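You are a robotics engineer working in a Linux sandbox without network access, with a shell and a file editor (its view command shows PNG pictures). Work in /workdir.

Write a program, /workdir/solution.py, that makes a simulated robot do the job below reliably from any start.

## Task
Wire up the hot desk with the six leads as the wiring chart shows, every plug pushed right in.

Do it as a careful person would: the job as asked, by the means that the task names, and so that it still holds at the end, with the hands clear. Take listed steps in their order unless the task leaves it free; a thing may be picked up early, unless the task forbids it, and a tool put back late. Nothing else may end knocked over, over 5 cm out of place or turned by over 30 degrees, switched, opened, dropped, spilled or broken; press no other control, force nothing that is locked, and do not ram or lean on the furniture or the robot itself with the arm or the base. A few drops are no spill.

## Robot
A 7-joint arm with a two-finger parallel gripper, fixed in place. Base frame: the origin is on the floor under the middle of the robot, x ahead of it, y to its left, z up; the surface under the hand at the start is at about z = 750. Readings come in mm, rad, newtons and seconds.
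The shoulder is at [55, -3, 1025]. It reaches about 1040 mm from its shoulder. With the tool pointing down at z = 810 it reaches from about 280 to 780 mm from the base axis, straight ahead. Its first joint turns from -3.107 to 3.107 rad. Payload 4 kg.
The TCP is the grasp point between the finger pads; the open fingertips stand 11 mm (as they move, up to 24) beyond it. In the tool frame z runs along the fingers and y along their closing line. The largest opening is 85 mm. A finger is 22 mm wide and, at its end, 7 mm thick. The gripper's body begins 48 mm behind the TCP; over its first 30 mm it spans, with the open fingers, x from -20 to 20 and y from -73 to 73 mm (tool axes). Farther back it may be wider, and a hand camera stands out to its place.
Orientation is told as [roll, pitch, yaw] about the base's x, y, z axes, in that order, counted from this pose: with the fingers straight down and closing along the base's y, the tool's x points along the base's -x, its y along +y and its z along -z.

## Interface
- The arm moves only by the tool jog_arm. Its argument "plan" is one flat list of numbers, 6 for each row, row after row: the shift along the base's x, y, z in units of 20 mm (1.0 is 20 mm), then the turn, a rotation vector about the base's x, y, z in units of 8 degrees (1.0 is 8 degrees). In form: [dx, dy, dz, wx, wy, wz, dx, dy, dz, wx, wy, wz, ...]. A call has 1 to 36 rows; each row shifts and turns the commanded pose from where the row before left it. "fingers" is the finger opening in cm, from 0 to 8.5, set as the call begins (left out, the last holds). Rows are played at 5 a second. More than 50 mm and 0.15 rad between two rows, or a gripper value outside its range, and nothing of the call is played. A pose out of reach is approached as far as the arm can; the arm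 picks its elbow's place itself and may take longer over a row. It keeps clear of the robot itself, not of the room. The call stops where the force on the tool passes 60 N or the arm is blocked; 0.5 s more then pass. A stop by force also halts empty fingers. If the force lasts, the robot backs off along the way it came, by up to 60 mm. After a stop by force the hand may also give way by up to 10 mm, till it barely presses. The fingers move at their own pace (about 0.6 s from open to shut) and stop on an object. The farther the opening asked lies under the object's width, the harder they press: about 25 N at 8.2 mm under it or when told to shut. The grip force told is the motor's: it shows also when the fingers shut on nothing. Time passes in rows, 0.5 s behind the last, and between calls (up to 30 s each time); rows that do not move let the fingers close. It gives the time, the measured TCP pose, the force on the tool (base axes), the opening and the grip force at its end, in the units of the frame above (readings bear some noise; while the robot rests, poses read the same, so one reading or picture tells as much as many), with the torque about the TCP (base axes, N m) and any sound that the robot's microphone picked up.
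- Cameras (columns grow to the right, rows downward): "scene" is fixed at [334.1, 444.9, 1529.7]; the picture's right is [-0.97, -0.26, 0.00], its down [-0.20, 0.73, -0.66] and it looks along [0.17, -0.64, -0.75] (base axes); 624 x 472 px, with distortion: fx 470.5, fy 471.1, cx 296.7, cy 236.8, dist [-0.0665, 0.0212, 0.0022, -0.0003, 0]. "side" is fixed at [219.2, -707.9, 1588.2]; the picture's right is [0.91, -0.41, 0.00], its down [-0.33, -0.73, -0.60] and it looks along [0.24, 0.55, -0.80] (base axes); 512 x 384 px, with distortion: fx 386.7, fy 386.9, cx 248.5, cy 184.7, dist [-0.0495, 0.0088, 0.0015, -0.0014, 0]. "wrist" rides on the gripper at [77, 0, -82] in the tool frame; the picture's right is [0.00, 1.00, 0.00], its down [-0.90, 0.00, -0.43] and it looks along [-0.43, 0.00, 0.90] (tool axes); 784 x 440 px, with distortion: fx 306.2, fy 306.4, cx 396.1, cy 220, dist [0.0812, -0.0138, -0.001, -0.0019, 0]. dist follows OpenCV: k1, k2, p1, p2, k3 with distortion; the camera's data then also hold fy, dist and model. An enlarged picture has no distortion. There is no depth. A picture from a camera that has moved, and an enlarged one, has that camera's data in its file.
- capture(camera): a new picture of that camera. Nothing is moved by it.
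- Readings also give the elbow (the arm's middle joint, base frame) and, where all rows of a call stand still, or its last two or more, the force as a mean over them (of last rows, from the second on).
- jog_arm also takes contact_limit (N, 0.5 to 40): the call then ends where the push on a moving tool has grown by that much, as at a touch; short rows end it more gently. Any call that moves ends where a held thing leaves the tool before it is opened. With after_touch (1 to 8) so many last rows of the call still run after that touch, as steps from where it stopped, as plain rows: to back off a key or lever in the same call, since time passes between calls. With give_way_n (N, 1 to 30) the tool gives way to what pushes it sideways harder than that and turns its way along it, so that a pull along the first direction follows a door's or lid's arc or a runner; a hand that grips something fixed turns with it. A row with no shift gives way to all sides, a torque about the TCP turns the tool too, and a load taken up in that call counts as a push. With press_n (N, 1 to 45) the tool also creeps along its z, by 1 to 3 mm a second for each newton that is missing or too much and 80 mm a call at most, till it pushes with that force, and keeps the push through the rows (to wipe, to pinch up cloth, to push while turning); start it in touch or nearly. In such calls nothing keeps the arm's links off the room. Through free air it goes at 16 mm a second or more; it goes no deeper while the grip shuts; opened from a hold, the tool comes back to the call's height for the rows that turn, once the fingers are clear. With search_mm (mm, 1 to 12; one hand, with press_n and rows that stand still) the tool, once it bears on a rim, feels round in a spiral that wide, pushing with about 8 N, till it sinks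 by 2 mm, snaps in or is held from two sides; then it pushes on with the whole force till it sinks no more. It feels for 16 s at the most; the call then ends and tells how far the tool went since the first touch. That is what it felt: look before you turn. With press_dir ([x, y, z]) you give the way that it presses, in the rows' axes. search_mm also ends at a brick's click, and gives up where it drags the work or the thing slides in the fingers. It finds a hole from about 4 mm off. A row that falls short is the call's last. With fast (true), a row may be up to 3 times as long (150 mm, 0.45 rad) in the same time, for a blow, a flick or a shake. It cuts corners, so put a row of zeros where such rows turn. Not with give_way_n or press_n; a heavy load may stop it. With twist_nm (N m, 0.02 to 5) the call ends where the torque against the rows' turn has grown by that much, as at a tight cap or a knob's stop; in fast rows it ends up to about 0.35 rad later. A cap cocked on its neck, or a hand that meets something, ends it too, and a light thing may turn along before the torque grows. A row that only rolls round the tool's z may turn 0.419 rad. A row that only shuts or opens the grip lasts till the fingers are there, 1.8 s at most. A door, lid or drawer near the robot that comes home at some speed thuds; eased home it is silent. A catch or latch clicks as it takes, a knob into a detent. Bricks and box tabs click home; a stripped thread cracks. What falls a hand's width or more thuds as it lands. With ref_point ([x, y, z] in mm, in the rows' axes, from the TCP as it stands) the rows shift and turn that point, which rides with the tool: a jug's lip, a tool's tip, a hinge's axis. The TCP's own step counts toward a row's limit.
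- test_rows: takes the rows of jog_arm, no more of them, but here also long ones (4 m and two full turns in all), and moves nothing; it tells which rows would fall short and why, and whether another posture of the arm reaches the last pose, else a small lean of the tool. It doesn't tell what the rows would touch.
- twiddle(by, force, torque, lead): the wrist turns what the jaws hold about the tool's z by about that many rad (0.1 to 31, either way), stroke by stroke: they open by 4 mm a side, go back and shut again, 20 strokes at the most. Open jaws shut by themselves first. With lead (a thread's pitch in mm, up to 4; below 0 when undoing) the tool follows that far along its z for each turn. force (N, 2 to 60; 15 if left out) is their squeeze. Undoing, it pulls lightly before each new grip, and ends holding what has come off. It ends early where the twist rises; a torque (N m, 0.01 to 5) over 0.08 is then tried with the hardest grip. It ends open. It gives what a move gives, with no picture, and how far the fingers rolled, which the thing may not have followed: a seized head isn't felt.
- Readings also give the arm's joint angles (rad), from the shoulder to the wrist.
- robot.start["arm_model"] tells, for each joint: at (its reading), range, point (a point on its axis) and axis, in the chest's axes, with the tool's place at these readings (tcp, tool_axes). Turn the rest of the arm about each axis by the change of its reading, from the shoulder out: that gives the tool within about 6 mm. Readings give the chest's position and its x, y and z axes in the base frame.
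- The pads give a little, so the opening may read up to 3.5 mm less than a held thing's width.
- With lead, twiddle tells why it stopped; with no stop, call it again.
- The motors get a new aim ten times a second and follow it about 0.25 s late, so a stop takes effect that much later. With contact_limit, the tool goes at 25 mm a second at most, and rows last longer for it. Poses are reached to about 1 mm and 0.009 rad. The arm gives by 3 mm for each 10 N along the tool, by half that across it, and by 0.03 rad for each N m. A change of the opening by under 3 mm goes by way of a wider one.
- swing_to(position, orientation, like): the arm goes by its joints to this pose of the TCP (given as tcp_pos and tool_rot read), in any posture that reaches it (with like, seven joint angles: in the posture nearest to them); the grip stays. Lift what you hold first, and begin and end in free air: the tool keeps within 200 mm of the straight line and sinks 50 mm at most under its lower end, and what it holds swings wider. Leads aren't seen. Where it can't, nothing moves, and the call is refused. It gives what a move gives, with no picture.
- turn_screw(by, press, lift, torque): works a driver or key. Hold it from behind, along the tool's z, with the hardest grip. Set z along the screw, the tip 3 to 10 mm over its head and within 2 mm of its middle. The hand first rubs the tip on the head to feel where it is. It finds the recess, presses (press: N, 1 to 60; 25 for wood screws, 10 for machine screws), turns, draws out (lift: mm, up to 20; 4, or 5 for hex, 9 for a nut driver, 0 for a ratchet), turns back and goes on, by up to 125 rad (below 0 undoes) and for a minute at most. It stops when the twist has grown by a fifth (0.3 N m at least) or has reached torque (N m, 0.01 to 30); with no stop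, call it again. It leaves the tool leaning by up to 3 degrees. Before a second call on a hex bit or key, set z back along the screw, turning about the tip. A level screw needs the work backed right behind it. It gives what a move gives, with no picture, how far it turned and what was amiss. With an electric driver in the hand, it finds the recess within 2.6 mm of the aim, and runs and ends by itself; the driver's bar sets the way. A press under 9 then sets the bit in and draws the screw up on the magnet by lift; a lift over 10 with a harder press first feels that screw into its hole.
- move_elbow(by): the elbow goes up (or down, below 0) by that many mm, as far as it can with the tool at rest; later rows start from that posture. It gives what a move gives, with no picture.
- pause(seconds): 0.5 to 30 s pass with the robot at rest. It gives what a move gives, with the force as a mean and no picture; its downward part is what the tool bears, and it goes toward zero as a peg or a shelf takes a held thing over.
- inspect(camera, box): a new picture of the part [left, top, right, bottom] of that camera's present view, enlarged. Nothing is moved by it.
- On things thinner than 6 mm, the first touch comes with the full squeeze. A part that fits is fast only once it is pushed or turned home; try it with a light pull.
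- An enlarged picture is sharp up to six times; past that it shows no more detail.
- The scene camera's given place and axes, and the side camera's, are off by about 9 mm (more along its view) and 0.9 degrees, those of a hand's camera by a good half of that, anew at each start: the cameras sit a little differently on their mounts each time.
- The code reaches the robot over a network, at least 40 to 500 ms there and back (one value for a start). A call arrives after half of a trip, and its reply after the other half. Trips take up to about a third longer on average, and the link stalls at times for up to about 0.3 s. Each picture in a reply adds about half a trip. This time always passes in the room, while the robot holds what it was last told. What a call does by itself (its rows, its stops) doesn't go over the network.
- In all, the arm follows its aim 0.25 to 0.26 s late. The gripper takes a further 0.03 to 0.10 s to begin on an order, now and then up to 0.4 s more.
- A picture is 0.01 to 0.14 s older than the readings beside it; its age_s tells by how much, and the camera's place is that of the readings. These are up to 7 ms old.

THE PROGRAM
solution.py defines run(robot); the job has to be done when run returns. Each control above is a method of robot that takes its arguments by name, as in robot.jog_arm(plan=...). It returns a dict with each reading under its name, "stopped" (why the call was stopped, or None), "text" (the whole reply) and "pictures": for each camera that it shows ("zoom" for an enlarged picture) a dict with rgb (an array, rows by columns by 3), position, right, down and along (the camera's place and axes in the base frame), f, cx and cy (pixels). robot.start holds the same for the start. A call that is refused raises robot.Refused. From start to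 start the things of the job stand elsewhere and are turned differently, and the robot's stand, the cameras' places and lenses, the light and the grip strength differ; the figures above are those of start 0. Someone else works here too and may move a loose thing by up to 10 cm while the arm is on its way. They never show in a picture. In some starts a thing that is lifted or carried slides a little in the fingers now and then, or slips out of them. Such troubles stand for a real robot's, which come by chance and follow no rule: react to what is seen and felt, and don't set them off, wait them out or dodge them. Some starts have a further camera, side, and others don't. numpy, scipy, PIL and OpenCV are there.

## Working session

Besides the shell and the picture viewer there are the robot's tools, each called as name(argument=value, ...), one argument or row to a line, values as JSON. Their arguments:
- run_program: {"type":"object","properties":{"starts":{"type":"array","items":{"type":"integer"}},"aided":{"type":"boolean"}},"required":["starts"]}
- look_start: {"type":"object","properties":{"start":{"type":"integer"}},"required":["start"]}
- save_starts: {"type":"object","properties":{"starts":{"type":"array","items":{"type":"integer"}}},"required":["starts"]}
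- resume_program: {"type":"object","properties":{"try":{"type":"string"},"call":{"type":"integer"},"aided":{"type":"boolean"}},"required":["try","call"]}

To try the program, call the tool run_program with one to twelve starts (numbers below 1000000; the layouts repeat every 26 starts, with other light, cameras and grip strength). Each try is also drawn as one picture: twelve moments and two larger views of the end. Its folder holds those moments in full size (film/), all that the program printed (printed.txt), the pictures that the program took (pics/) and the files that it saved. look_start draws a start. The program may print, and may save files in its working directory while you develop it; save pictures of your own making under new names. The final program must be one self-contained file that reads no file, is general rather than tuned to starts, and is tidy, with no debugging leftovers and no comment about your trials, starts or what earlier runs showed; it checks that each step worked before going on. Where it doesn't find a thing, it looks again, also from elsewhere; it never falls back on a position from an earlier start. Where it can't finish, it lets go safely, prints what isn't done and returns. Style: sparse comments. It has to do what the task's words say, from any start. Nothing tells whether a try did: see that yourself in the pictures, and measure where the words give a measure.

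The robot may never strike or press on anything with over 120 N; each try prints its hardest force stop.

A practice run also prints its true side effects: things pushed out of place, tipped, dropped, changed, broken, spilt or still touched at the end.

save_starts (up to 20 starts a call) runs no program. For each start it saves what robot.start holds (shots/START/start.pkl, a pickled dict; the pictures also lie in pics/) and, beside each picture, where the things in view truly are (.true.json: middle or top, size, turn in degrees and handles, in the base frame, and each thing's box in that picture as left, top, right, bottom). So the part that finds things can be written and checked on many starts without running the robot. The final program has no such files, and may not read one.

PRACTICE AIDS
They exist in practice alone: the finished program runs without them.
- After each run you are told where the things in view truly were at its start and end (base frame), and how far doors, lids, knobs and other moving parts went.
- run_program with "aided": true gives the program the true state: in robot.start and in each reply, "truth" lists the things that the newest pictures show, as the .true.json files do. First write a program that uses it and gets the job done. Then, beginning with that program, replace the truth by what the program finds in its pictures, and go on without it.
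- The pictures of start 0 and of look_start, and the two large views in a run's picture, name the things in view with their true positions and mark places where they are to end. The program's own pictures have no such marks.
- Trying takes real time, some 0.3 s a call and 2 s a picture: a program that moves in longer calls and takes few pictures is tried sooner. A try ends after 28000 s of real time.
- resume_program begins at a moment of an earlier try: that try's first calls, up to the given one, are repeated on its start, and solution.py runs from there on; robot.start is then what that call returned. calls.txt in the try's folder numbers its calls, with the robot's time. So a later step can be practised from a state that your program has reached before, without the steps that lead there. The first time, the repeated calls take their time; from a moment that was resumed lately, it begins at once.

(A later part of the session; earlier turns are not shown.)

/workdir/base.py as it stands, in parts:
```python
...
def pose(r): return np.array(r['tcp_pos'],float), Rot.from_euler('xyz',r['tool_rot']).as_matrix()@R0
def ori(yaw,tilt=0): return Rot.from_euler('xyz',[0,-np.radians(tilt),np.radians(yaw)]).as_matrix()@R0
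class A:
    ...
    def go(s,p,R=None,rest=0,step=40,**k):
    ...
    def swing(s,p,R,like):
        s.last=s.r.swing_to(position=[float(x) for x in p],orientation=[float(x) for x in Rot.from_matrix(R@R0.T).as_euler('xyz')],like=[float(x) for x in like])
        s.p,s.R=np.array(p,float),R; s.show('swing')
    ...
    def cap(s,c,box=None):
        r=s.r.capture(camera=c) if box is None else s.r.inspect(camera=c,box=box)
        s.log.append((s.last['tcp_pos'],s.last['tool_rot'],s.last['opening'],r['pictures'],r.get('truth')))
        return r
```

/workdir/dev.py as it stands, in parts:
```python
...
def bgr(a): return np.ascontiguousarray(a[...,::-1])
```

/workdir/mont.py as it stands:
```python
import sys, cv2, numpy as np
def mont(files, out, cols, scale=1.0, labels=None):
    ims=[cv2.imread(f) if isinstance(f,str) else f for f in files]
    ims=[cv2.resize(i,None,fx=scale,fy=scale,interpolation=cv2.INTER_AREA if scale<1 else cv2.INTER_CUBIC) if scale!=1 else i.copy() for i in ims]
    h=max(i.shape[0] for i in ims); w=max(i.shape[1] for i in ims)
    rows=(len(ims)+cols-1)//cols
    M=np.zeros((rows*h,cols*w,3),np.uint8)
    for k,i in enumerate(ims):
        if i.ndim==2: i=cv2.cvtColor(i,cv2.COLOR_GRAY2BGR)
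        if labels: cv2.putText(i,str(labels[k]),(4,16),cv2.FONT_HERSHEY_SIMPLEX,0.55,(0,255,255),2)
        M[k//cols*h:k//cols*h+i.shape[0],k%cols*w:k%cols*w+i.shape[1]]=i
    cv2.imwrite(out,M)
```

View /workdir/v/a.png

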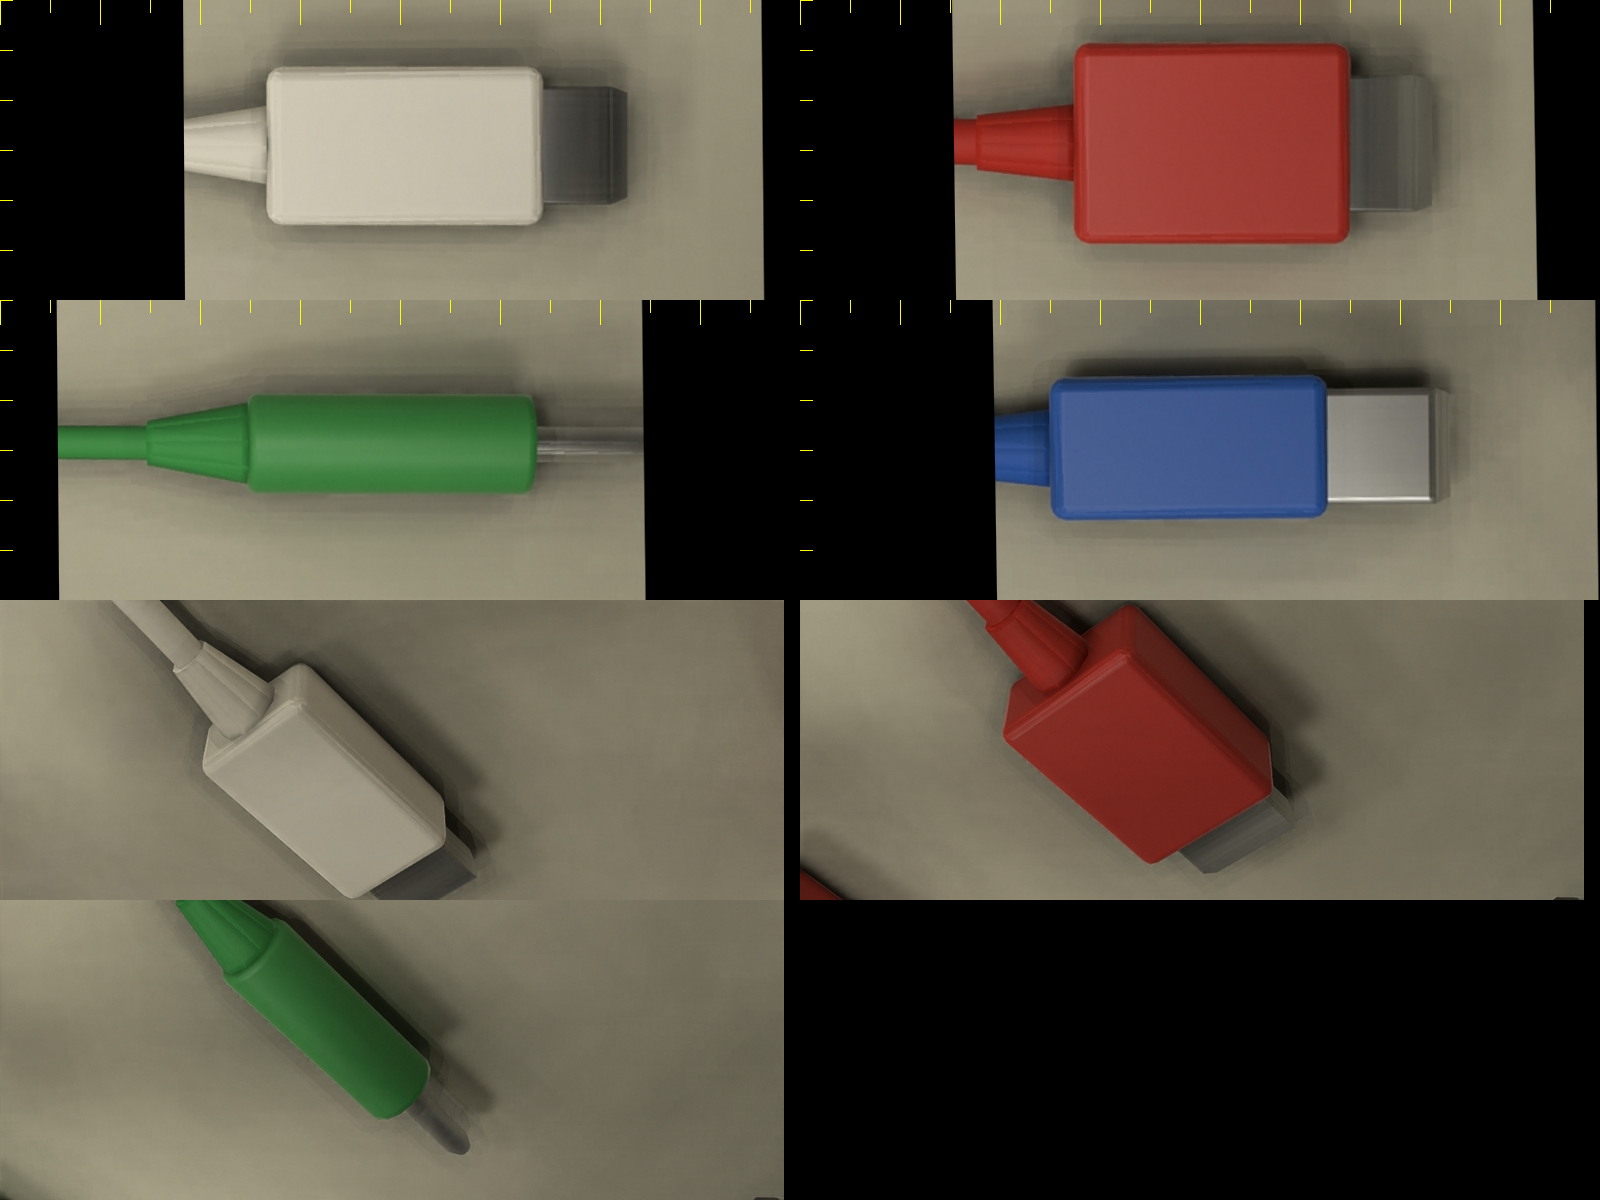

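```bash
cd /workdir; cat >> base.py <<'E'
SOCK=dict(zip(['pNET','pPC','oDATA','oPOW','dPOW','dLAN','dUSB','dAUD','dVID','rUSB','sAUD','mVID'],[170.1,110.2,1.4,-50.7,-124.8,-174.8,-224.8,-274.8,-324.7,-397.7,-477.7,-574.8]))
FX,SZ=606.7,792.6
PL={'yellow':(14,12,13),'blue':(14,12,13),'white':(16,10,9),'red':(20,11,9),'green':(10,10,14),'black':(12,12,10)}
def settle(a,p,R,n=3,tol=0.25):
    for k in range(n):
        q,Q=pose(a.last)
        if np.abs(q-p).max()<tol: break
        a.go(a.p+(p-q),R,rest=1)
def grab(a,col,x,y,yaw,tilt,gap=3):
    w,h,tip=PL[col]; t=np.radians(tilt); u=np.array([np.cos(np.radians(yaw)),np.sin(np.radians(yaw)),0])
    body=np.array([x,y,750+h/2])-u*(tip-10)/2
    fw=11*np.cos(t)+23.7*np.sin(t)+gap-14
    p=body-u*fw; p[2]=750.8+11*np.sin(t)+23.7*np.cos(t); R=ori(yaw,tilt)
    a.go(p+[0,0,50],R,fingers=(w+14)/10); a.go(p+[0,0,4],R,step=20,rest=1); a.go(a.p+p-pose(a.last)[0],R,rest=1); settle(a,p,R,1)
    a.go(a.p,R,fingers=0,rest=3)
    q,Q=pose(a.last)
    off=Q.T@(body+u*14-q); off[1]=0
    a.cap('wrist',[330,220,462,352])
    a.go(a.p+[0,0,40],R,step=10)
    return off
E
cat base.py > solution.py; cat >> solution.py <<'E'
def run(robot):
    a=A(robot)
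    a.go([480,-300,950],ori(0,15))
    a.swing([480,-300,950],ori(0,15),[-0.2,0.6,0.6,1.6,2.5,-0.8,0.5])
    for col,x,y,yaw,s in (('yellow',551,145,-29,'pPC'),('yellow',521,89,-29,'dLAN')):
        if s=='dLAN':
            a.go([480,40,900],ori(0,0)); r=a.cap('wrist')
            T=[t for t in r['truth'] if t['name']=='yellow plug']; print(T)
            t=min(T,key=lambda t:t['centre'][2]); x,y=t['centre'][:2]; yaw=t['yaw']+90
        off=grab(a,col,x,y,yaw,15)
        R=ori(0,15); seat=np.array([FX,SOCK[s],SZ])-R@off
        print('seat',seat,off)
        a.go(seat-[40,0,0],R,step=15); a.cap('wrist'); a.cap('wrist',[330,220,462,352])
        p=seat-[16,0,0]; a.go(p,R,step=10,rest=1); settle(a,p,R,4)
        a.cap('wrist',[330,220,462,352])
        for k in range(20):
            a.go(a.p+[1,0,0],R); print('   depth',(pose(a.last)[0]-seat).round(1))
            if abs(a.last['contact_force'][0])>16: break
        a.cap('wrist',[330,220,462,352])
        a.go(a.p,R,fingers=3,rest=3); a.cap('wrist',[330,220,462,352])
        a.go(a.p+[-10,0,40],R,step=15); r=a.cap('wrist')
        print([t for t in r['truth'] if t['name']=='yellow plug'])
    pickle.dump(a.log,open('log.pkl','wb'))
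E
```

```text
(no output)
```

run_program(
  starts=[0],
  aided=true,
)

```text
start 0: the program ran to its end; ended at 102 s after 86 calls; force stops 0; side effects: none; picture: runs/007_start0/film.png
truly, at the start (base frame, mm): black lead middle [368.0, 60.0, 752.0]; black plug middle [490.0, 22.0, 756.0], turned -122.0 degrees; black plug middle [457.0, -32.0, 756.0], turned -122.0 degrees; blue lead middle [424.0, -58.0, 753.0]; blue plug middle [552.0, -88.0, 756.0], turned -120.0 degrees; blue plug middle [520.0, -144.0, 756.0], turned -120.0 degrees; yellow lead middle [426.0, 177.0, 753.0]; yellow plug middle [551.0, 145.0, 756.0], turned -119.0 degrees; yellow plug middle [521.0, 89.0, 756.0], turned -119.0 degrees; white lead middle [344.0, -503.0, 752.0]; white plug middle [470.0, -477.0, 755.0], turned -93.0 degrees; white plug middle [466.0, -541.0, 755.0], turned -93.0 degrees; green lead middle [402.0, -219.0, 752.0]; green plug middle [533.0, -222.0, 755.0], turned -105.0 degrees; green plug middle [516.0, -284.0, 755.0], turned -105.0 degrees; red lead middle [393.0, -359.0, 753.0]
truly, at the end (base frame, mm): black lead middle [368.0, 60.0, 752.0]; black plug middle [490.0, 22.0, 756.0], turned -122.0 degrees; black plug middle [457.0, -32.0, 756.0], turned -122.0 degrees; blue lead middle [424.0, -58.0, 753.0]; blue plug middle [552.0, -88.0, 756.0], turned -120.0 degrees; blue plug middle [520.0, -144.0, 756.0], turned -120.0 degrees; yellow lead middle [492.0, -32.0, 776.0]; yellow plug middle [594.0, 110.0, 792.0], turned -89.0 degrees; yellow plug middle [594.0, -175.0, 792.0], turned -90.0 degrees; white lead middle [344.0, -503.0, 752.0]; white plug middle [470.0, -477.0, 755.0], turned -93.0 degrees; white plug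 middle [466.0, -541.0, 755.0], turned -93.0 degrees; green lead middle [402.0, -219.0, 752.0]; green plug middle [533.0, -222.0, 755.0], turned -105.0 degrees; green plug middle [516.0, -284.0, 755.0], turned -105.0 degrees; red lead middle [393.0, -359.0, 753.0]
  0.22  1.74  2.66 -0.53  0.78]  
   depth [-6.7  0.3 -0.3]
go [ 582.2 -174.8  812.6] err [-0.5  0.1 -0.2] [ 0.     0.005 -0.005] t 88.9 F [-3.7, -0.9, -1.9] 14.3 25.0 [-0.23  0.7   0.22  1.73  2.66 -0.53  0.78]  
   depth [-5.7  0.1 -0.5]
go [ 583.2 -174.8  812.6] err [-1.3  0.1 -0.2] [ 0.     0.007 -0.005] t 89.8 F [-5.9, -1.5, -1.7] 14.3 24.7 [-0.23  0.7   0.22  1.73  2.66 -0.53  0.78]  
   depth [-5.5  0.1 -0.5]
go [ 584.2 -174.8  812.6] err [-1.7  0.2 -0.3] [ 0.     0.005 -0.005] t 90.7 F [-6.0, -1.6, -0.4] 14.3 24.6 [-0.23  0.7   0.22  1.73  2.66 -0.53  0.77]  
   depth [-4.9  0.2 -0.6]
go [ 585.2 -174.8  812.6] err [-2.3  0.1 -0.2] [ 0.002  0.007 -0.002] t 91.6 F [-7.4, 0.0, 1.1] 14.3 24.1 [-0.23  0.7   0.22  1.73  2.66 -0.54  0.78]  
   depth [-4.5  0.1 -0.5]
go [ 586.2 -174.8  812.6] err [-3.   0.3 -0.1] [ 0.     0.007 -0.005] t 92.5 F [-8.2, -0.7, 1.4] 14.3 25.1 [-0.23  0.7   0.23  1.73  2.66 -0.54  0.77]  
   depth [-4.2  0.3 -0.4]
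go [ 587.2 -174.8  812.6] err [-3.9  0.3 -0.1] [ 0.     0.007 -0.007] t 93.4 F [-9.5, -1.5, 0.5] 14.3 24.6 [-0.23  0.7   0.23  1.72  2.66 -0.54  0.77]  
   depth [-4.1  0.3 -0.4]
go [ 588.2 -174.8  812.6] err [-4.4  0.5 -0. ] [ 0.002  0.009 -0.004] t 94.3 F [-10.0, -0.6, 0.9] 14.3 24.8 [-0.23  0.7   0.23  1.72  2.66 -0.54  0.77]  
   depth [-3.6  0.5 -0.3]
go [ 589.2 -174.8  812.6] err [-5.2  0.5  0.1] [ 0.002  0.011 -0.004] t 95.3 F [-10.2, -0.5, 2.4] 14.3 24.8 [-0.23  0.7   0.23  1.72  2.66 -0.55  0.77]  
   depth [-3.4  0.5 -0.2]
go [ 590.2 -174.8  812.6] err [-3.4  0.1 -0. ] [ 0.     0.007 -0.005] t 96.2 F [-7.9, -0.3, 0.8] 14.3 24.4 [-0.22  0.71  0.23  1.71  2.66 -0.55  0.77]  {'heard': 'snap'}
   depth [-0.6  0.1 -0.3]
go [ 591.2 -174.8  812.6] err [-3.4  0.1 -0. ] [ 0.     0.011 -0.005] t 97.1 F [-8.0, -0.8, -0.1] 14.3 25.0 [-0.22  0.71  0.23  1.71  2.66 -0.55  0.76]  
   depth [ 0.4  0.1 -0.3]
go [ 591.2 -174.8  812.6] err [-3.3  0.2 -0. ] [ 0.     0.011 -0.005] t 100.0 F [0.5, 0.4, -0.9] 30.6 0.1 [-0.22  0.71  0.24  1.71  2.66 -0.55  0.76]  {'mean force': [-0.1, -0.17, -0.11]}
go [ 581.2 -174.8  852.6] err [ 0.4 -0.3 -0.4] [ 0.002  0.002 -0.006] t 101.7 F [-0.1, -0.1, -0.6] 30.6 0.0 [-0.2   0.63  0.27  1.71  2.69 -0.63  0.74]  
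[{'name': 'yellow plug', 'centre': [594.0, 110.0, 792.0], 'size': [14.0, 12.0, 51.0], 'yaw': -89.0, 'tilt': 90, 'foot_top_z': [786.0, 799.0]}, {'name': 'yellow plug', 'centre': [594.0, -175.0, 792.0], 'size': [14.0, 12.0, 51.0], 'yaw': -90.0, 'tilt': 89, 'foot_top_z': [786.0, 799.0]}]
```

```bash
cd /workdir; cat > short.py <<'E'
import sys,re
for l in open(sys.argv[1]):
    l=re.sub(r'\[\s*-?\d\.\d\d?\s+(-?\d\.\d*\s*){6}\]','',l); l=re.sub(r"\{'stopped in.*?\"\}",'',l); l=l.replace('the force on the tool changed by as much as was asked; the commanded pose now lies on the row\'s line, as far along as the tool got','touch')
    print(re.sub(r'\s+',' ',l)[:int(sys.argv[2]) if len(sys.argv)>2 else 220])
E
python3 short.py runs/007_start0/printed.txt | head -62 | grep -v depth; python3 -c "
from dev import *
L=pickle.load(open('runs/007_start0/log.pkl','rb'))
mont([bgr(list(l[3].values())[0]['rgb']) for l in L[:8]],'v/a.png',3,0.8)
"
```

```text
go [ 480. -300. 950.] err [ 1. -1.4 -0.4] [ 0.002 0.005 -0.004] t 2.1 F [0.8, -0.3, 0.0] 85.1 0.1 
swing [ 480. -300. 950.] err [0. 0.3 0.3] [ 0.002 -0.003 0.003] t 13.5 F [-0.1, 0.3, 0.3] 85.1 0.0 
go [544.7 148.5 826.5] err [-0.4 -2. 0.3] [0.003 0.001 0.001] t 17.4 F [1.5, 0.1, -0.1] 27.8 0.0 
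go [544.7 148.5 780.5] err [0.7 0.3 0.3] [0.001 0.002 0.002] t 19.7 F [-0.4, -0.9, 0.5] 27.8 0.0 
go [543.9 148.2 776.3] err [0.9 0.9 0.2] [0.001 0.002 0.002] t 20.8 F [0.5, -0.2, -0.1] 27.8 0.1 
go [543.8 147.7 776.3] err [1. 1.5 0.3] [0.001 0.002 0.002] t 21.9 F [-0.2, -0.3, -0.6] 27.8 0.0 
go [543.8 147.7 776.3] err [1.2 0.5 0.1] [0.001 0.002 0.002] t 23.6 F [0.7, -0.4, 0.1] 14.6 25.0 {'mean force': [-0.07, 0.14, -0.11]} 
go [543.8 147.7 816.3] err [0.6 0.8 0.6] [0.001 0.002 0.002] t 25.5 F [0.1, -1.2, -0.7] 14.6 25.0 
seat [587.364 110.2 812.965] [-13.406 0. 24.676] 
go [547.4 110.2 813. ] err [0.2 0.8 0.2] [-0.002 -0. -0.003] t 27.3 F [0.5, 0.3, -0.7] 14.6 24.2 
go [571.4 110.2 813. ] err [-0.1 0.4 -0.5] [-0.002 -0. -0.003] t 29.4 F [0.8, -0.3, -0.3] 14.6 24.4 
go [571.4 109.8 813.4] err [-0. 1. -0.6] [-0.002 -0. -0.003] t 30.5 F [-0.2, -0.3, -0.1] 14.6 24.7 
go [571.4 109.2 813.6] err [-0.7 0.2 0.3] [-0.002 -0. -0.003] t 31.6 F [-0.3, 0.7, 0.0] 14.6 24.5 
go [572.1 110. 812.7] err [-0.3 0.6 0. ] [-0.002 -0. -0.003] t 32.8 F [-1.1, -0.7, -0.1] 14.6 24.7 
go [571.6 109.6 812.9] err [ 0.8 -0.1 0.7] [-0.002 -0. -0.003] t 33.9 F [-0.5, 0.6, -0.6] 14.6 25.0 
go [572.6 109.6 812.9] err [-0.2 -0. 0.5] [-0.002 -0. -0.003] t 35.1 F [-0.5, -0.8, -0.8] 14.6 24.1 
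go [573.6 109.6 812.9] err [0.3 0.6 0.3] [-0.002 -0. -0.003] t 36.0 F [0.4, -0.4, -0.4] 14.6 24.8 
go [574.6 109.6 812.9] err [0.2 1.1 0.5] [-0.002 -0. -0.003] t 37.0 F [0.2, 0.4, 0.7] 14.6 24.7 
go [575.6 109.6 812.9] err [-0. 0.9 0.1] [-0.002 -0. -0.003] t 38.0 F [-0.3, -1.0, 0.2] 14.6 24.7 
go [576.6 109.6 812.9] err [-0.1 0.9 -0.5] [-0.002 0.002 -0.003] t 38.9 F [-0.6, -0.5, -1.6] 14.6 24.6 
go [577.6 109.6 812.9] err [-0.2 0.6 -0.6] [ 0. 0.003 -0.002] t 39.8 F [-2.0, 0.4, -3.3] 14.6 24.5 
go [578.6 109.6 812.9] err [-0.8 0.7 -0.6] [-0.002 0.005 -0.003] t 40.7 F [-2.7, -0.3, -3.1] 14.6 24.9 
go [579.6 109.6 812.9] err [-1.1 0.6 -0.2] [-0.002 0.005 -0.003] t 41.6 F [-3.1, 0.6, -1.9] 14.6 24.5 
go [580.6 109.6 812.9] err [ 0.4 0.6 -0.6] [-0.002 0.004 -0.003] t 42.5 F [-2.3, 0.3, -0.1] 14.6 25.5 
go [581.6 109.6 812.9] err [-0.3 0.6 -0.4] [ 0. 0.007 -0.002] t 43.4 F [-4.1, 0.7, -1.5] 14.6 24.3 
go [582.6 109.6 812.9] err [-0.8 0.8 -0.4] [-0.002 0.009 -0.003] t 44.4 F [-5.2, -0.4, -0.4] 14.6 24.9 
go [583.6 109.6 812.9] err [-1.6 0.8 -0.4] [-0.002 0.009 -0.003] t 45.3 F [-6.7, -0.4, -1.6] 14.6 24.4 
go [584.6 109.6 812.9] err [-2.6 0.8 -0.4] [-0.002 0.009 -0.003] t 46.2 F [-6.9, -0.5, -1.6] 14.6 24.6 
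go [585.6 109.6 812.9] err [-3. 0.7 -0.3] [-0.002 0.007 -0.003] t 47.1 F [-6.7, -1.4, 1.9] 14.6 25.0 
go [586.6 109.6 812.9] err [-3.7 0.6 -0.3] [0. 0.009 0. ] t 48.0 F [-8.9, 0.8, 1.8] 14.6 24.7 
go [587.6 109.6 812.9] err [-4. 0.5 -0.3] [0. 0.011 0. ] t 48.9 F [-10.3, -0.7, 2.3] 14.6 24.3 
go [588.6 109.6 812.9] err [-4.1 0.6 -0.5] [-0.002 0.009 -0.001] t 49.9 F [-8.7, -0.1, 0.6] 14.6 25.1 
go [589.6 109.6 812.9] err [-3.4 0.8 -0.4] [0. 0.007 0. ] t 50.8 F [-8.0, -0.7, 1.5] 14.6 24.7 {'heard': 'snap'} 
go [590.6 109.6 812.9] err [-3.6 0.7 -0.3] [-0.002 0.007 -0.003] t 51.7 F [-8.9, 0.0, 1.1] 14.6 25.2 
go [591.6 109.6 812.9] err [-4.2 0.7 -0.3] [-0.002 0.01 -0.003] t 52.6 F [-10.4, -0.9, 1.7] 14.6 24.8 
go [591.6 109.6 812.9] err [-4.3 0.7 -0.2] [-0.002 0.01 -0.003] t 55.5 F [0.0, -0.4, -1.5] 30.4 0.1 {'mean force': [-0.29, -0.11, -0.11]} 
go [581.6 109.6 852.9] err [-0.4 0.2 -0.1] [ 0. 0.002 -0.002] t 57.1 F [-0.8, 0.6, -0.6] 30.4 0.0 
[{'name': 'yellow plug', 'centre': [594.0, 110.0, 792.0], 'size': [14.0, 12.0, 51.0], 'yaw': -90.0, 'tilt': 89, 'foot_top_z': [786.0, 799.0]}, {'name': 'yellow plug', 'centre': [569.0, 58.0, 756.0], 'size': [14.0, 12.0, 
go [480. 40. 900.] err [ 0.1 -1.4 0.2] [ 0.002 -0.005 0. ] t 58.9 F [0.2, -0.6, 0.5] 30.4 0.1 
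[{'name': 'yellow plug', 'centre': [594.0, 110.0, 792.0], 'size': [14.0, 12.0, 51.0], 'yaw': -90.0, 'tilt': 89, 'foot_top_z': [786.0, 799.0]}, {'name': 'yellow plug', 'centre': [569.0, 58.0, 756.0], 'size': [14.0, 12.0, 
go [561.8 58.6 826.5] err [ 0.4 -1.6 -0.6] [0.002 0.002 0.001] t 60.7 F [0.0, 0.0, -0.2] 28.2 0.1 
go [561.8 58.6 780.5] err [ 0.8 -0.8 -0.7] [ 0.002 -0. -0.001] t 62.2 F [0.0, -0.5, 0.9] 28.2 0.1 Exception ignored on flushing sys.stdout:
BrokenPipeError: [Errno 32] Broken pipe
```

View /workdir/v/a.png

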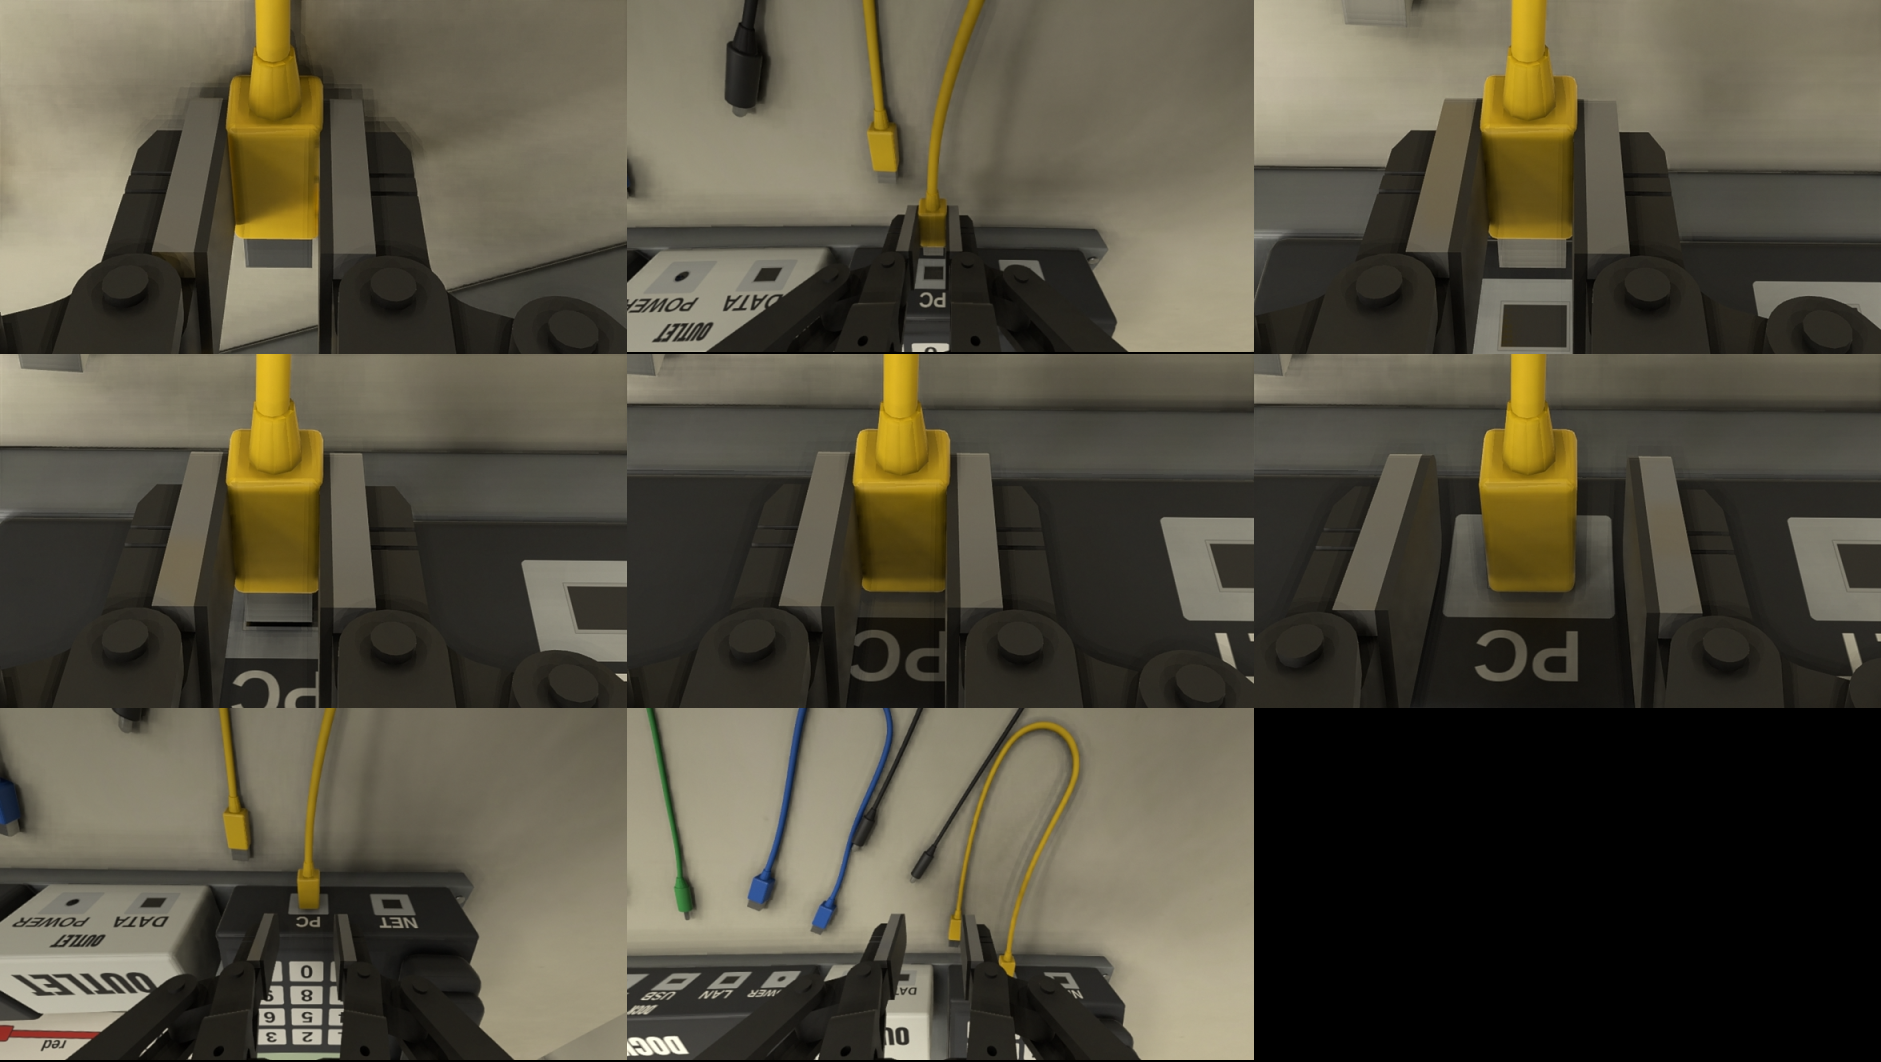

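```bash
cd /workdir; cat base.py > solution.py; cat >> solution.py <<'E'
def run(robot):
    a=A(robot)
    a.go([480,-300,950],ori(0,15))
    a.swing([480,-300,950],ori(0,15),[-0.2,0.6,0.6,1.6,2.5,-0.8,0.5])
    for col,x,y,yaw,s,tilt in (('white',470,-477,-3,'rUSB',15),('green',533,-222,-15,'dAUD',15),('black',490,22,-32,'oPOW',10)):
        a.go([x-30,y,880],ori(yaw,0),fingers=6); r=a.cap('wrist')
        T=[t for t in r['truth'] if t['name']==col+' plug']
        t=min(T,key=lambda t:np.hypot(t['centre'][0]-x,t['centre'][1]-y)); x,y=t['centre'][:2]; yaw=t['yaw']+90
        off=grab(a,col,x,y,yaw,tilt); tip=PL[col][2]
        R=ori(0,tilt); seat=np.array([FX,SOCK[s],SZ])-R@off
        a.go(seat-[40,0,0],R,step=15); a.cap('wrist',[330,220,462,352])
        for dy,dz in [(0,0),(1,0),(-1,0),(2,0),(-2,0),(3,0),(0,1),(0,-1),(0,2),(0,-2),(0,3),(0,-3)]:
            p=seat+[-tip-3,dy,dz]; a.go(p,R,step=10,rest=1)
            e=pose(a.last)[0]-seat
            a.go(p+[7,0,0],R,step=1.5,contact_limit=5)
            print('RES',col,dy,dz,'start',e[1:].round(1),'end',(pose(a.last)[0]-seat+[tip,0,0]).round(1),a.last['contact_force'],bool(a.last['stopped']),a.last.get('heard'))
            if a.last['stopped']: a.cap('wrist',[330,220,462,352])
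            a.go(p,R,step=3)
        p=seat+[-tip-3,0,0]; a.go(p,R,step=10,rest=1)
        a.go(p+[tip+12,0,0],R,step=1.5,contact_limit=20)
        print('RES push',(pose(a.last)[0]-seat).round(1),a.last['contact_force'],bool(a.last['stopped']),a.last.get('heard'))
        a.cap('wrist',[330,220,462,352])
        for k in range(8):
            a.go(a.p-[2,0,0],R); print('RES pull',(pose(a.last)[0]-seat).round(1),a.last['contact_force'],a.last.get('heard'))
            if (pose(a.last)[0]-seat)[0]<-4: break
        a.go(seat+[9,0,0],R,step=1.5,contact_limit=25)
        print('RES push',(pose(a.last)[0]-seat).round(1),a.last['contact_force'],bool(a.last['stopped']),a.last.get('heard'))
        a.go(a.p,R,fingers=3,rest=3)
        a.go(a.p+[-10,0,40],R,step=15); r=a.cap('wrist')
        print('RES',[t for t in r['truth'] if t['name']==col+' plug'])
    pickle.dump(a.log,open('log.pkl','wb'))
E
```

```text
(no output)
```

run_program(
  starts=[0],
  aided=true,
)

```text
start 0: the program ran to its end; ended at 268 s after 205 calls; force stops 0; side effects: none; picture: runs/008_start0/film.png
truly, at the start (base frame, mm): black lead middle [368.0, 60.0, 752.0]; black plug middle [490.0, 22.0, 756.0], turned -122.0 degrees; black plug middle [457.0, -32.0, 756.0], turned -122.0 degrees; blue lead middle [424.0, -58.0, 753.0]; blue plug middle [552.0, -88.0, 756.0], turned -120.0 degrees; blue plug middle [520.0, -144.0, 756.0], turned -120.0 degrees; yellow lead middle [426.0, 177.0, 753.0]; yellow plug middle [551.0, 145.0, 756.0], turned -119.0 degrees; yellow plug middle [521.0, 89.0, 756.0], turned -119.0 degrees; white lead middle [344.0, -503.0, 752.0]; white plug middle [470.0, -477.0, 755.0], turned -93.0 degrees; white plug middle [466.0, -541.0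, 755.0], turned -93.0 degrees; green lead middle [402.0, -219.0, 752.0]; green plug middle [533.0, -222.0, 755.0], turned -105.0 degrees; green plug middle [516.0, -284.0, 755.0], turned -105.0 degrees; red lead middle [393.0, -359.0, 753.0]
truly, at the end (base frame, mm): black lead middle [463.0, 36.0, 762.0]; black plug middle [593.0, -51.0, 793.0], turned -90.0 degrees; black plug middle [458.0, -33.0, 756.0], turned -122.0 degrees; blue lead middle [424.0, -58.0, 753.0]; blue plug middle [552.0, -88.0, 756.0], turned -120.0 degrees; blue plug middle [520.0, -144.0, 756.0], turned -120.0 degrees; yellow lead middle [426.0, 177.0, 753.0]; yellow plug middle [551.0, 145.0, 756.0], turned -119.0 degrees; yellow plug middle [521.0, 89.0, 756.0], turned -119.0 degrees; white lead middle [437.0, -411.0, 764.0]; white plug middle [592.0, -398.0, 792.0], turned -90.0 degrees; white plug middle [474.0, -546.0, 755.0], turned -139.0 degrees; green lead middle [447.0, -256.0, 762.0]; green plug middle [595.0, -275.0, 792.0], turned -90.0 degrees; green plug middle [529.0, -292.0, 755.0], turned -80.0 degrees; red lead middle [393.0, -359.0, 753.0]
1  2.63 -0.66  0.54]  {'heard': 'snap'}
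RES push [ 0.3 -0.3  0.1] [-16.3, 2.7, 5.4] False snap
go [595.6 -50.7 812.6] err [-6.5 -0.3 -0.3] [0.001 0.011 0.   ] t 254.3 F [-12.0, 0.8, 3.0] 11.7 24.5 [ 0.17  0.72  0.43  1.72  2.62 -0.65  0.54]  
RES pull [ 0.5 -0.3 -0.3] [-12.0, 0.8, 3.0] None
go [593.6 -50.7 812.6] err [-4.6 -0.2 -0.4] [0.    0.006 0.   ] t 255.3 F [-8.9, 0.7, 3.5] 11.7 25.1 [ 0.17  0.72  0.43  1.72  2.62 -0.64  0.55]  
RES pull [ 0.4 -0.2 -0.4] [-8.9, 0.7, 3.5] None
go [591.6 -50.7 812.6] err [-2.9 -0.4 -0.5] [0.    0.002 0.   ] t 256.2 F [-5.9, 1.3, 2.9] 11.7 24.8 [ 0.17  0.71  0.43  1.73  2.62 -0.63  0.55]  
RES pull [ 0.1 -0.4 -0.5] [-5.9, 1.3, 2.9] None
go [589.6 -50.7 812.6] err [-0.9 -0.4 -0.5] [ 0.    -0.001  0.   ] t 257.1 F [-2.1, 0.2, -1.7] 11.7 24.8 [ 0.17  0.71  0.43  1.73  2.62 -0.63  0.55]  
RES pull [ 0.1 -0.4 -0.5] [-2.1, 0.2, -1.7] None
go [587.6 -50.7 812.6] err [ 1.  -0.4 -0.6] [ 0.    -0.005  0.001] t 258.0 F [2.3, -0.3, -3.3] 11.7 24.8 [ 0.16  0.71  0.42  1.74  2.62 -0.62  0.55]  
RES pull [-0.  -0.4 -0.6] [2.3, -0.3, -3.3] None
go [585.6 -50.7 812.6] err [ 2.9 -0.4 -0.7] [-0.002 -0.008 -0.   ] t 258.9 F [6.9, 0.3, -4.5] 11.7 24.4 [ 0.16  0.71  0.42  1.74  2.61 -0.61  0.56]  
RES pull [-0.1 -0.4 -0.7] [6.9, 0.3, -4.5] None
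go [583.6 -50.7 812.6] err [ 3.5 -0.3 -0.6] [ 0.    -0.01   0.002] t 259.8 F [8.2, 0.6, -5.4] 11.7 25.0 [ 0.16  0.7   0.42  1.75  2.61 -0.61  0.56]  
RES pull [-1.5 -0.3 -0.6] [8.2, 0.6, -5.4] None
go [581.6 -50.7 812.6] err [ 4.1 -0.2 -0.6] [ 0.    -0.01   0.002] t 260.7 F [8.7, -0.2, -5.4] 11.7 24.9 [ 0.16  0.7   0.42  1.76  2.61 -0.6   0.56]  
RES pull [-2.9 -0.2 -0.6] [8.7, -0.2, -5.4] None
go [597.6 -50.7 812.6] err [-8.5 -0.5 -0.1] [0.003 0.015 0.002] t 263.7 F [-15.7, 2.0, 4.4] 11.7 24.9 [ 0.17  0.72  0.44  1.71  2.62 -0.66  0.55]  
RES push [ 0.5 -0.5 -0.1] [-15.7, 2.0, 4.4] False None
go [597.6 -50.7 812.6] err [-8.5 -0.5 -0.2] [0.003 0.015 0.002] t 265.8 F [-0.1, 0.7, 0.4] 30.3 0.1 [ 0.17  0.72  0.44  1.71  2.62 -0.66  0.55]  {'mean force': [-0.11, -0.06, 0.19]}
go [587.6 -50.7 852.6] err [ 0.1 -0.8  0.2] [ 0.    -0.005  0.003] t 267.1 F [0.2, 0.4, -0.1] 30.3 0.1 [ 0.2   0.65  0.48  1.71  2.66 -0.72  0.52]  
RES [{'name': 'black plug', 'centre': [593.0, -51.0, 793.0], 'size': [12.0, 12.0, 48.0], 'yaw': -90.0, 'tilt': 88, 'foot_top_z': [786.0, 800.0]}, {'name': 'black plug', 'centre': [458.0, -33.0, 756.0], 'size': [12.0, 12.0, 48.0], 'yaw': -122.0, 'tilt': 90, 'foot_top_z': [750.0, 762.0]}]
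```

```bash
cd /workdir; grep RES runs/008_start0/printed.txt | cut -c1-330
```

```text
RES white 0 0 start [0.8 0.9] end [ 2.1 -0.4 -0.4] [-2.2, -0.4, 0.2] False None
RES white 1 0 start [1.6 0.1] end [ 1.8  0.6 -0.2] [-2.1, -0.3, -1.9] False None
RES white -1 0 start [-0.4  0.4] end [ 0.6  0.1 -0.4] [-0.5, 0.0, -0.6] True None
RES white 2 0 start [1.  0.3] end [1.6 0.5 0.2] [-0.9, 0.9, 0.1] True None
RES white -2 0 start [-1.9  0.2] end [ 1.3 -1.5  0.2] [-0.8, 0.6, -0.4] True None
RES white 3 0 start [2.8 0.9] end [0.9 3.  0.2] [-4.8, -0.5, 1.0] False None
RES white 0 1 start [-0.3  1.1] end [ 2.7 -0.1  0.4] [-4.6, -0.5, -1.4] False None
RES white 0 -1 start [ 0.4 -1.1] end [ 0.9  0.6 -0.1] [-1.3, 0.1, 2.4] True None
RES white 0 2 start [0.1 1.5] end [ 2.5 -1.   0.4] [-3.9, 1.5, -1.6] False None
RES white 0 -2 start [-0.6 -2.7] end [ 1.1 -1.2 -1.6] [-0.4, 0.1, 1.1] True None
RES white 0 3 start [0.9 2.1] end [0.7 0.8 0.9] [0.8, -0.5, -2.4] True None
RES white 0 -3 start [ 0.9 -2. ] end [ 2.4 -0.2  0.1] [1.4, -1.4, 0.7] True None
RES push [ 1.  -0.4 -0.2] [-12.3, 3.0, 5.1] False snap
RES pull [ 0.9 -0.4 -0.2] [-11.4, 2.3, 5.0] None
RES pull [ 0.9 -0.4 -0.3] [-8.2, 1.3, 4.3] None
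RES pull [ 0.8 -0.3 -0.4] [-4.5, -1.2, 2.5] None
RES pull [ 0.7 -0.3 -0.4] [-2.5, -1.2, 3.5] None
RES pull [ 0.7 -0.2 -0.5] [0.1, -3.6, 1.1] None
RES pull [ 0.5 -0.1 -0.6] [5.1, -4.0, -0.6] None
RES pull [ 0.5 -0.1 -0.6] [6.0, -4.1, -1.9] None
RES pull [-1.1  0.2 -0.6] [9.0, -4.2, -2.4] None
RES push [ 1.  -0.3 -0.2] [-13.0, 3.1, 6.8] False None
RES [{'name': 'white plug', 'centre': [592.0, -398.0, 792.0], 'size': [16.0, 10.0, 47.0], 'yaw': -90.0, 'tilt': 89, 'foot_top_z': [787.0, 798.0]}, {'name': 'white plug', 'centre': [474.0, -546.0, 755.0], 'size': [16.0, 10.0, 47.0], 'yaw': -139.0, 'tilt': 90, 'foot_top_z': [750.0, 760.0]}]
RES green 0 0 start [ 0.3 -1.6] end [ 4.3  0.1 -0.8] [-3.2, -1.2, 1.3] False None
RES green 1 0 start [ 1.1 -1.1] end [ 3.9  0.2 -0.7] [-1.6, -1.5, -1.0] False None
RES green -1 0 start [-0.7 -1.8] end [ 2.1 -0.2 -1.6] [-0.2, 0.7, 1.0] True None
RES green 2 0 start [ 2.2 -0.8] end [ 3.2  0.3 -1.1] [-1.1, -2.9, -1.6] False None
RES green -2 0 start [-2.7 -0.3] end [ 0.5 -3.3 -0.6] [-0.7, -0.7, -0.9] True None
RES green 3 0 start [4.2 0.3] end [0.8 3.1 1.1] [-0.6, -0.5, -0.7] True None
RES green 0 1 start [1.  1.4] end [ 2.3 -0.1 -0.6] [-1.7, -0.8, -1.4] False None
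RES green 0 -1 start [ 0.8 -1.4] end [ 3.4 -0.3 -0.9] [-1.8, -1.3, -0.6] False None
RES green 0 2 start [1.  1.2] end [0.6 0.8 1.7] [-0.5, 0.5, -0.1] True None
RES green 0 -2 start [ 0.  -1.4] end [ 3.5 -0.2 -1.5] [-1.7, -1.0, 1.3] False None
RES green 0 3 start [0.  3.2] end [0.6 0.3 3.2] [0.2, 1.1, -0.1] True None
RES green 0 -3 start [-0.6 -3.3] end [ 2.1 -0.6 -3.2] [-4.2, 1.1, 0.3] False None
RES push [ 0.4 -0.4 -1.3] [-14.5, 3.3, 2.7] False snap
RES pull [ 0.3 -0.4 -1.3] [-11.1, 2.8, 1.8] None
RES pull [ 0.3 -0.3 -1.4] [-8.2, 1.8, 0.3] None
RES pull [ 0.2 -0.3 -1.5] [-3.0, 0.8, -1.6] None
RES pull [ 0.1 -0.3 -1.5] [-1.1, 1.7, -4.1] None
RES pull [ 0.  -0.3 -1.5] [1.4, 1.6, -2.8] None
RES pull [-0.1 -0.3 -1.5] [5.4, 2.1, -4.6] None
RES pull [-0.1 -0.3 -1.1] [7.8, 1.3, -5.0] None
RES pull [-2.8  0.  -0.9] [8.8, 1.5, -5.4] None
RES push [ 0.6 -0.4 -0.4] [-15.4, 5.2, 3.6] False None
RES [{'name': 'green plug', 'centre': [595.0, -275.0, 792.0], 'size': [10.0, 10.0, 52.0], 'yaw': -90.0, 'tilt': 89, 'foot_top_z': [787.0, 798.0]}, {'name': 'green plug', 'centre': [529.0, -292.0, 755.0], 'size': [10.0, 10.0, 52.0], 'yaw': -80.0, 'tilt': 90, 'foot_top_z': [749.0, 761.0]}]
RES black 0 0 start [-0.6 -0.5] end [ 3.   0.  -0.3] [-3.1, -0.3, -1.5] False None
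RES black 1 0 start [ 1.  -0.4] end [ 2.9 -0.2 -0.3] [-2.3, -0.8, 0.6] False None
RES black -1 0 start [-1. -0.] end [ 2.6 -0.4 -0.3] [-3.2, 1.6, -0.8] False None
RES black 2 0 start [1.4 0.2] end [ 1.6 -0.1 -0.5] [0.8, -2.0, -1.9] True None
RES black -2 0 start [-0.4  0.8] end [ 1.1 -0.2 -0.4] [0.7, 0.6, -0.7] True None
RES black 3 0 start [3.2 0.5] end [1.3 2.1 0.2] [-2.1, -0.6, -0.2] False None
RES black 0 1 start [-0.7  2. ] end [ 1.2 -0.2  0.8] [0.1, -0.6, -1.7] True None
RES black 0 -1 start [0.  0.1] end [ 2.2 -0.2  0.5] [-2.2, -1.3, 1.4] False None
RES black 0 2 start [0.1 3.3] end [ 2.6 -0.2  1.3] [-2.0, 0.1, -1.5] False None
RES black 0 -2 start [ 0.2 -0.5] end [ 2.3  0.3 -0.5] [-4.5, 0.8, 1.4] False None
RES black 0 3 start [0.  4.8] end [ 0.8 -0.1  3.5] [-1.7, 0.6, 0.2] True None
RES black 0 -3 start [-0.2 -2.3] end [ 1.   0.7 -2.2] [-0.9, -0.2, 0.7] True None
RES push [ 0.3 -0.3  0.1] [-16.3, 2.7, 5.4] False snap
RES pull [ 0.5 -0.3 -0.3] [-12.0, 0.8, 3.0] None
RES pull [ 0.4 -0.2 -0.4] [-8.9, 0.7, 3.5] None
RES pull [ 0.1 -0.4 -0.5] [-5.9, 1.3, 2.9] None
RES pull [ 0.1 -0.4 -0.5] [-2.1, 0.2, -1.7] None
RES pull [-0.  -0.4 -0.6] [2.3, -0.3, -3.3] None
RES pull [-0.1 -0.4 -0.7] [6.9, 0.3, -4.5] None
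RES pull [-1.5 -0.3 -0.6] [8.2, 0.6, -5.4] None
RES pull [-2.9 -0.2 -0.6] [8.7, -0.2, -5.4] None
RES push [ 0.5 -0.5 -0.1] [-15.7, 2.0, 4.4] False None
RES [{'name': 'black plug', 'centre': [593.0, -51.0, 793.0], 'size': [12.0, 12.0, 48.0], 'yaw': -90.0, 'tilt': 88, 'foot_top_z': [786.0, 800.0]}, {'name': 'black plug', 'centre': [458.0, -33.0, 756.0], 'size': [12.0, 12.0, 48.0], 'yaw': -122.0, 'tilt': 90, 'foot_top_z': [750.0, 762.0]}]
```

```bash
cd /workdir; cat base.py > solution.py; cat >> solution.py <<'E'
def run(robot):
    a=A(robot)
    a.go([480,-300,950],ori(0,15))
    a.swing([480,-300,950],ori(0,15),[-0.2,0.6,0.6,1.6,2.5,-0.8,0.5])
    for col,x,y,yaw,s,tilt in (('red',521,-354,-12,'dVID',15),('green',533,-222,-15,'dAUD',15),('yellow',521,89,-29,'pPC',15)):
        a.go([x-30,y,880],ori(yaw,0),fingers=6); r=a.cap('wrist',[250,100,550,330])
        T=[t for t in r['truth'] if t['name']==col+' plug']; print('RES',T)
        t=min(T,key=lambda t:np.hypot(t['centre'][0]-x,t['centre'][1]-y)); x,y=t['centre'][:2]; yaw=t['yaw']+90
        off=grab(a,col,x,y,yaw,tilt); tip=PL[col][2]
        R0_=ori(0,tilt); offt=off+R0_.T@[tip,0,0]
        for dy,dz,pit,roll,search in [(3,0,0,0,1),(0,3,0,0,1),(-2.5,-2.5,0,0,1),(0,0,6,0,0),(0,0,-6,0,0),(0,0,0,8,0),(0,0,12,0,0),(0,0,-12,0,0)]:
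            R=Rot.from_euler('xy',[roll,pit],degrees=True).as_matrix()@R0_
            mouth=np.array([FX,SOCK[s],SZ])-R@offt
            a.go(mouth-[25,0,0],R,step=15)
            p=mouth+[-2.5,dy,dz]; a.go(p,R,step=10,rest=1)
            e=pose(a.last)[0]-mouth; t0=a.last['t']
            if search:
                a.last=robot.jog_arm(plan=[0.]*12,press_n=16,search_mm=5,press_dir=[1,0,0]); a.p,_=pose(a.last)
                print('RES',a.last['text'].split('chest axes')[0][:0],a.last['stopped'],a.last['text'].split('\n')[-2:])
            else: a.go(p+[tip+11,0,0],R,step=1.5,contact_limit=20)
            print('RES',col,dy,dz,pit,roll,'start',e[1:].round(1),'end',(pose(a.last)[0]-mouth-[tip,0,0]).round(1),a.last['contact_force'],bool(a.last['stopped']),a.last.get('heard'),round(a.last['t']-t0,1))
            a.go(a.p-[28,0,0],R,step=3)
            print('RES   back',(pose(a.last)[0]-a.p).round(1),a.last['opening'])
            a.cap('wrist',[330,220,462,352])
        a.go([x,y,815],R0_); a.go([x,y,778],R0_,step=10)
        a.go(a.p,fingers=3,rest=3)
        a.go(a.p+[-10,0,60],step=15)
    pickle.dump(a.log,open('log.pkl','wb'))
E
```

```text
(no output)
```

run_program(
  starts=[0],
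  aided=true,
)

```text
start 0: the program crashed; ended at 15 s after 4 calls; force stops 0; side effects: none; picture: runs/009_start0/film.png
truly, at the start (base frame, mm): black lead middle [368.0, 60.0, 752.0]; black plug middle [490.0, 22.0, 756.0], turned -122.0 degrees; black plug middle [457.0, -32.0, 756.0], turned -122.0 degrees; blue lead middle [424.0, -58.0, 753.0]; blue plug middle [552.0, -88.0, 756.0], turned -120.0 degrees; blue plug middle [520.0, -144.0, 756.0], turned -120.0 degrees; yellow lead middle [426.0, 177.0, 753.0]; yellow plug middle [551.0, 145.0, 756.0], turned -119.0 degrees; yellow plug middle [521.0, 89.0, 756.0], turned -119.0 degrees; white lead middle [344.0, -503.0, 752.0]; white plug middle [470.0, -477.0, 755.0], turned -93.0 degrees; white plug middle [466.0, -541.0, 755.0], turned -93.0 degrees; green lead middle [402.0, -219.0, 752.0]; green plug middle [533.0, -222.0, 755.0], turned -105.0 degrees; green plug middle [516.0, -284.0, 755.0], turned -105.0 degrees; red lead middle [393.0, -359.0, 753.0]
truly, at the end (base frame, mm): black lead middle [368.0, 60.0, 752.0]; black plug middle [490.0, 22.0, 756.0], turned -122.0 degrees; black plug middle [457.0, -32.0, 756.0], turned -122.0 degrees; blue lead middle [424.0, -58.0, 753.0]; blue plug middle [552.0, -88.0, 756.0], turned -120.0 degrees; blue plug middle [520.0, -144.0, 756.0], turned -120.0 degrees; yellow lead middle [426.0, 177.0, 753.0]; yellow plug middle [551.0, 145.0, 756.0], turned -119.0 degrees; yellow plug middle [521.0, 89.0, 756.0], turned -119.0 degrees; white lead middle [344.0, -503.0, 752.0]; white plug middle [470.0, -477.0, 755.0], turned -93.0 degrees; white plug middle [466.0, -541.0, 755.0], turned -93.0 degrees; green lead middle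 [402.0, -219.0, 752.0]; green plug middle [533.0, -222.0, 755.0], turned -105.0 degrees; green plug middle [516.0, -284.0, 755.0], turned -105.0 degrees; red lead middle [393.0, -359.0, 753.0]
go [ 480. -300.  950.] err [ 0.8 -1.4 -0.4] [ 0.003  0.005 -0.003] t 2.2 F [0.8, -0.4, -0.3] 85.1 0.1 [-0.8   0.45 -0.1   1.63 -0.16  0.87 -2.34]  
swing [ 480. -300.  950.] err [ 0.1 -0.1 -0.5] [ 0.006 -0.003 -0.005] t 13.6 F [-0.2, 0.3, 0.2] 85.1 0.0 [-0.45  0.46  0.41  1.66  2.67 -0.92  1.06]  
go [ 491. -354.  880.] err [ 0.   0.1 -0.8] [ 0.002 -0.002 -0.001] t 14.9 F [1.7, -0.3, -0.1] 60.6 0.0 [-0.41  0.77  0.52  1.35  2.75 -1.13  0.77]  
RES []
Traceback (most recent call last):
  File "solution.py", line 57, in run
    t=min(T,key=lambda t:np.hypot(t['centre'][0]-x,t['centre'][1]-y)); x,y=t['centre'][:2]; yaw=t['yaw']+90
ValueError: min() iterable argument is empty
```

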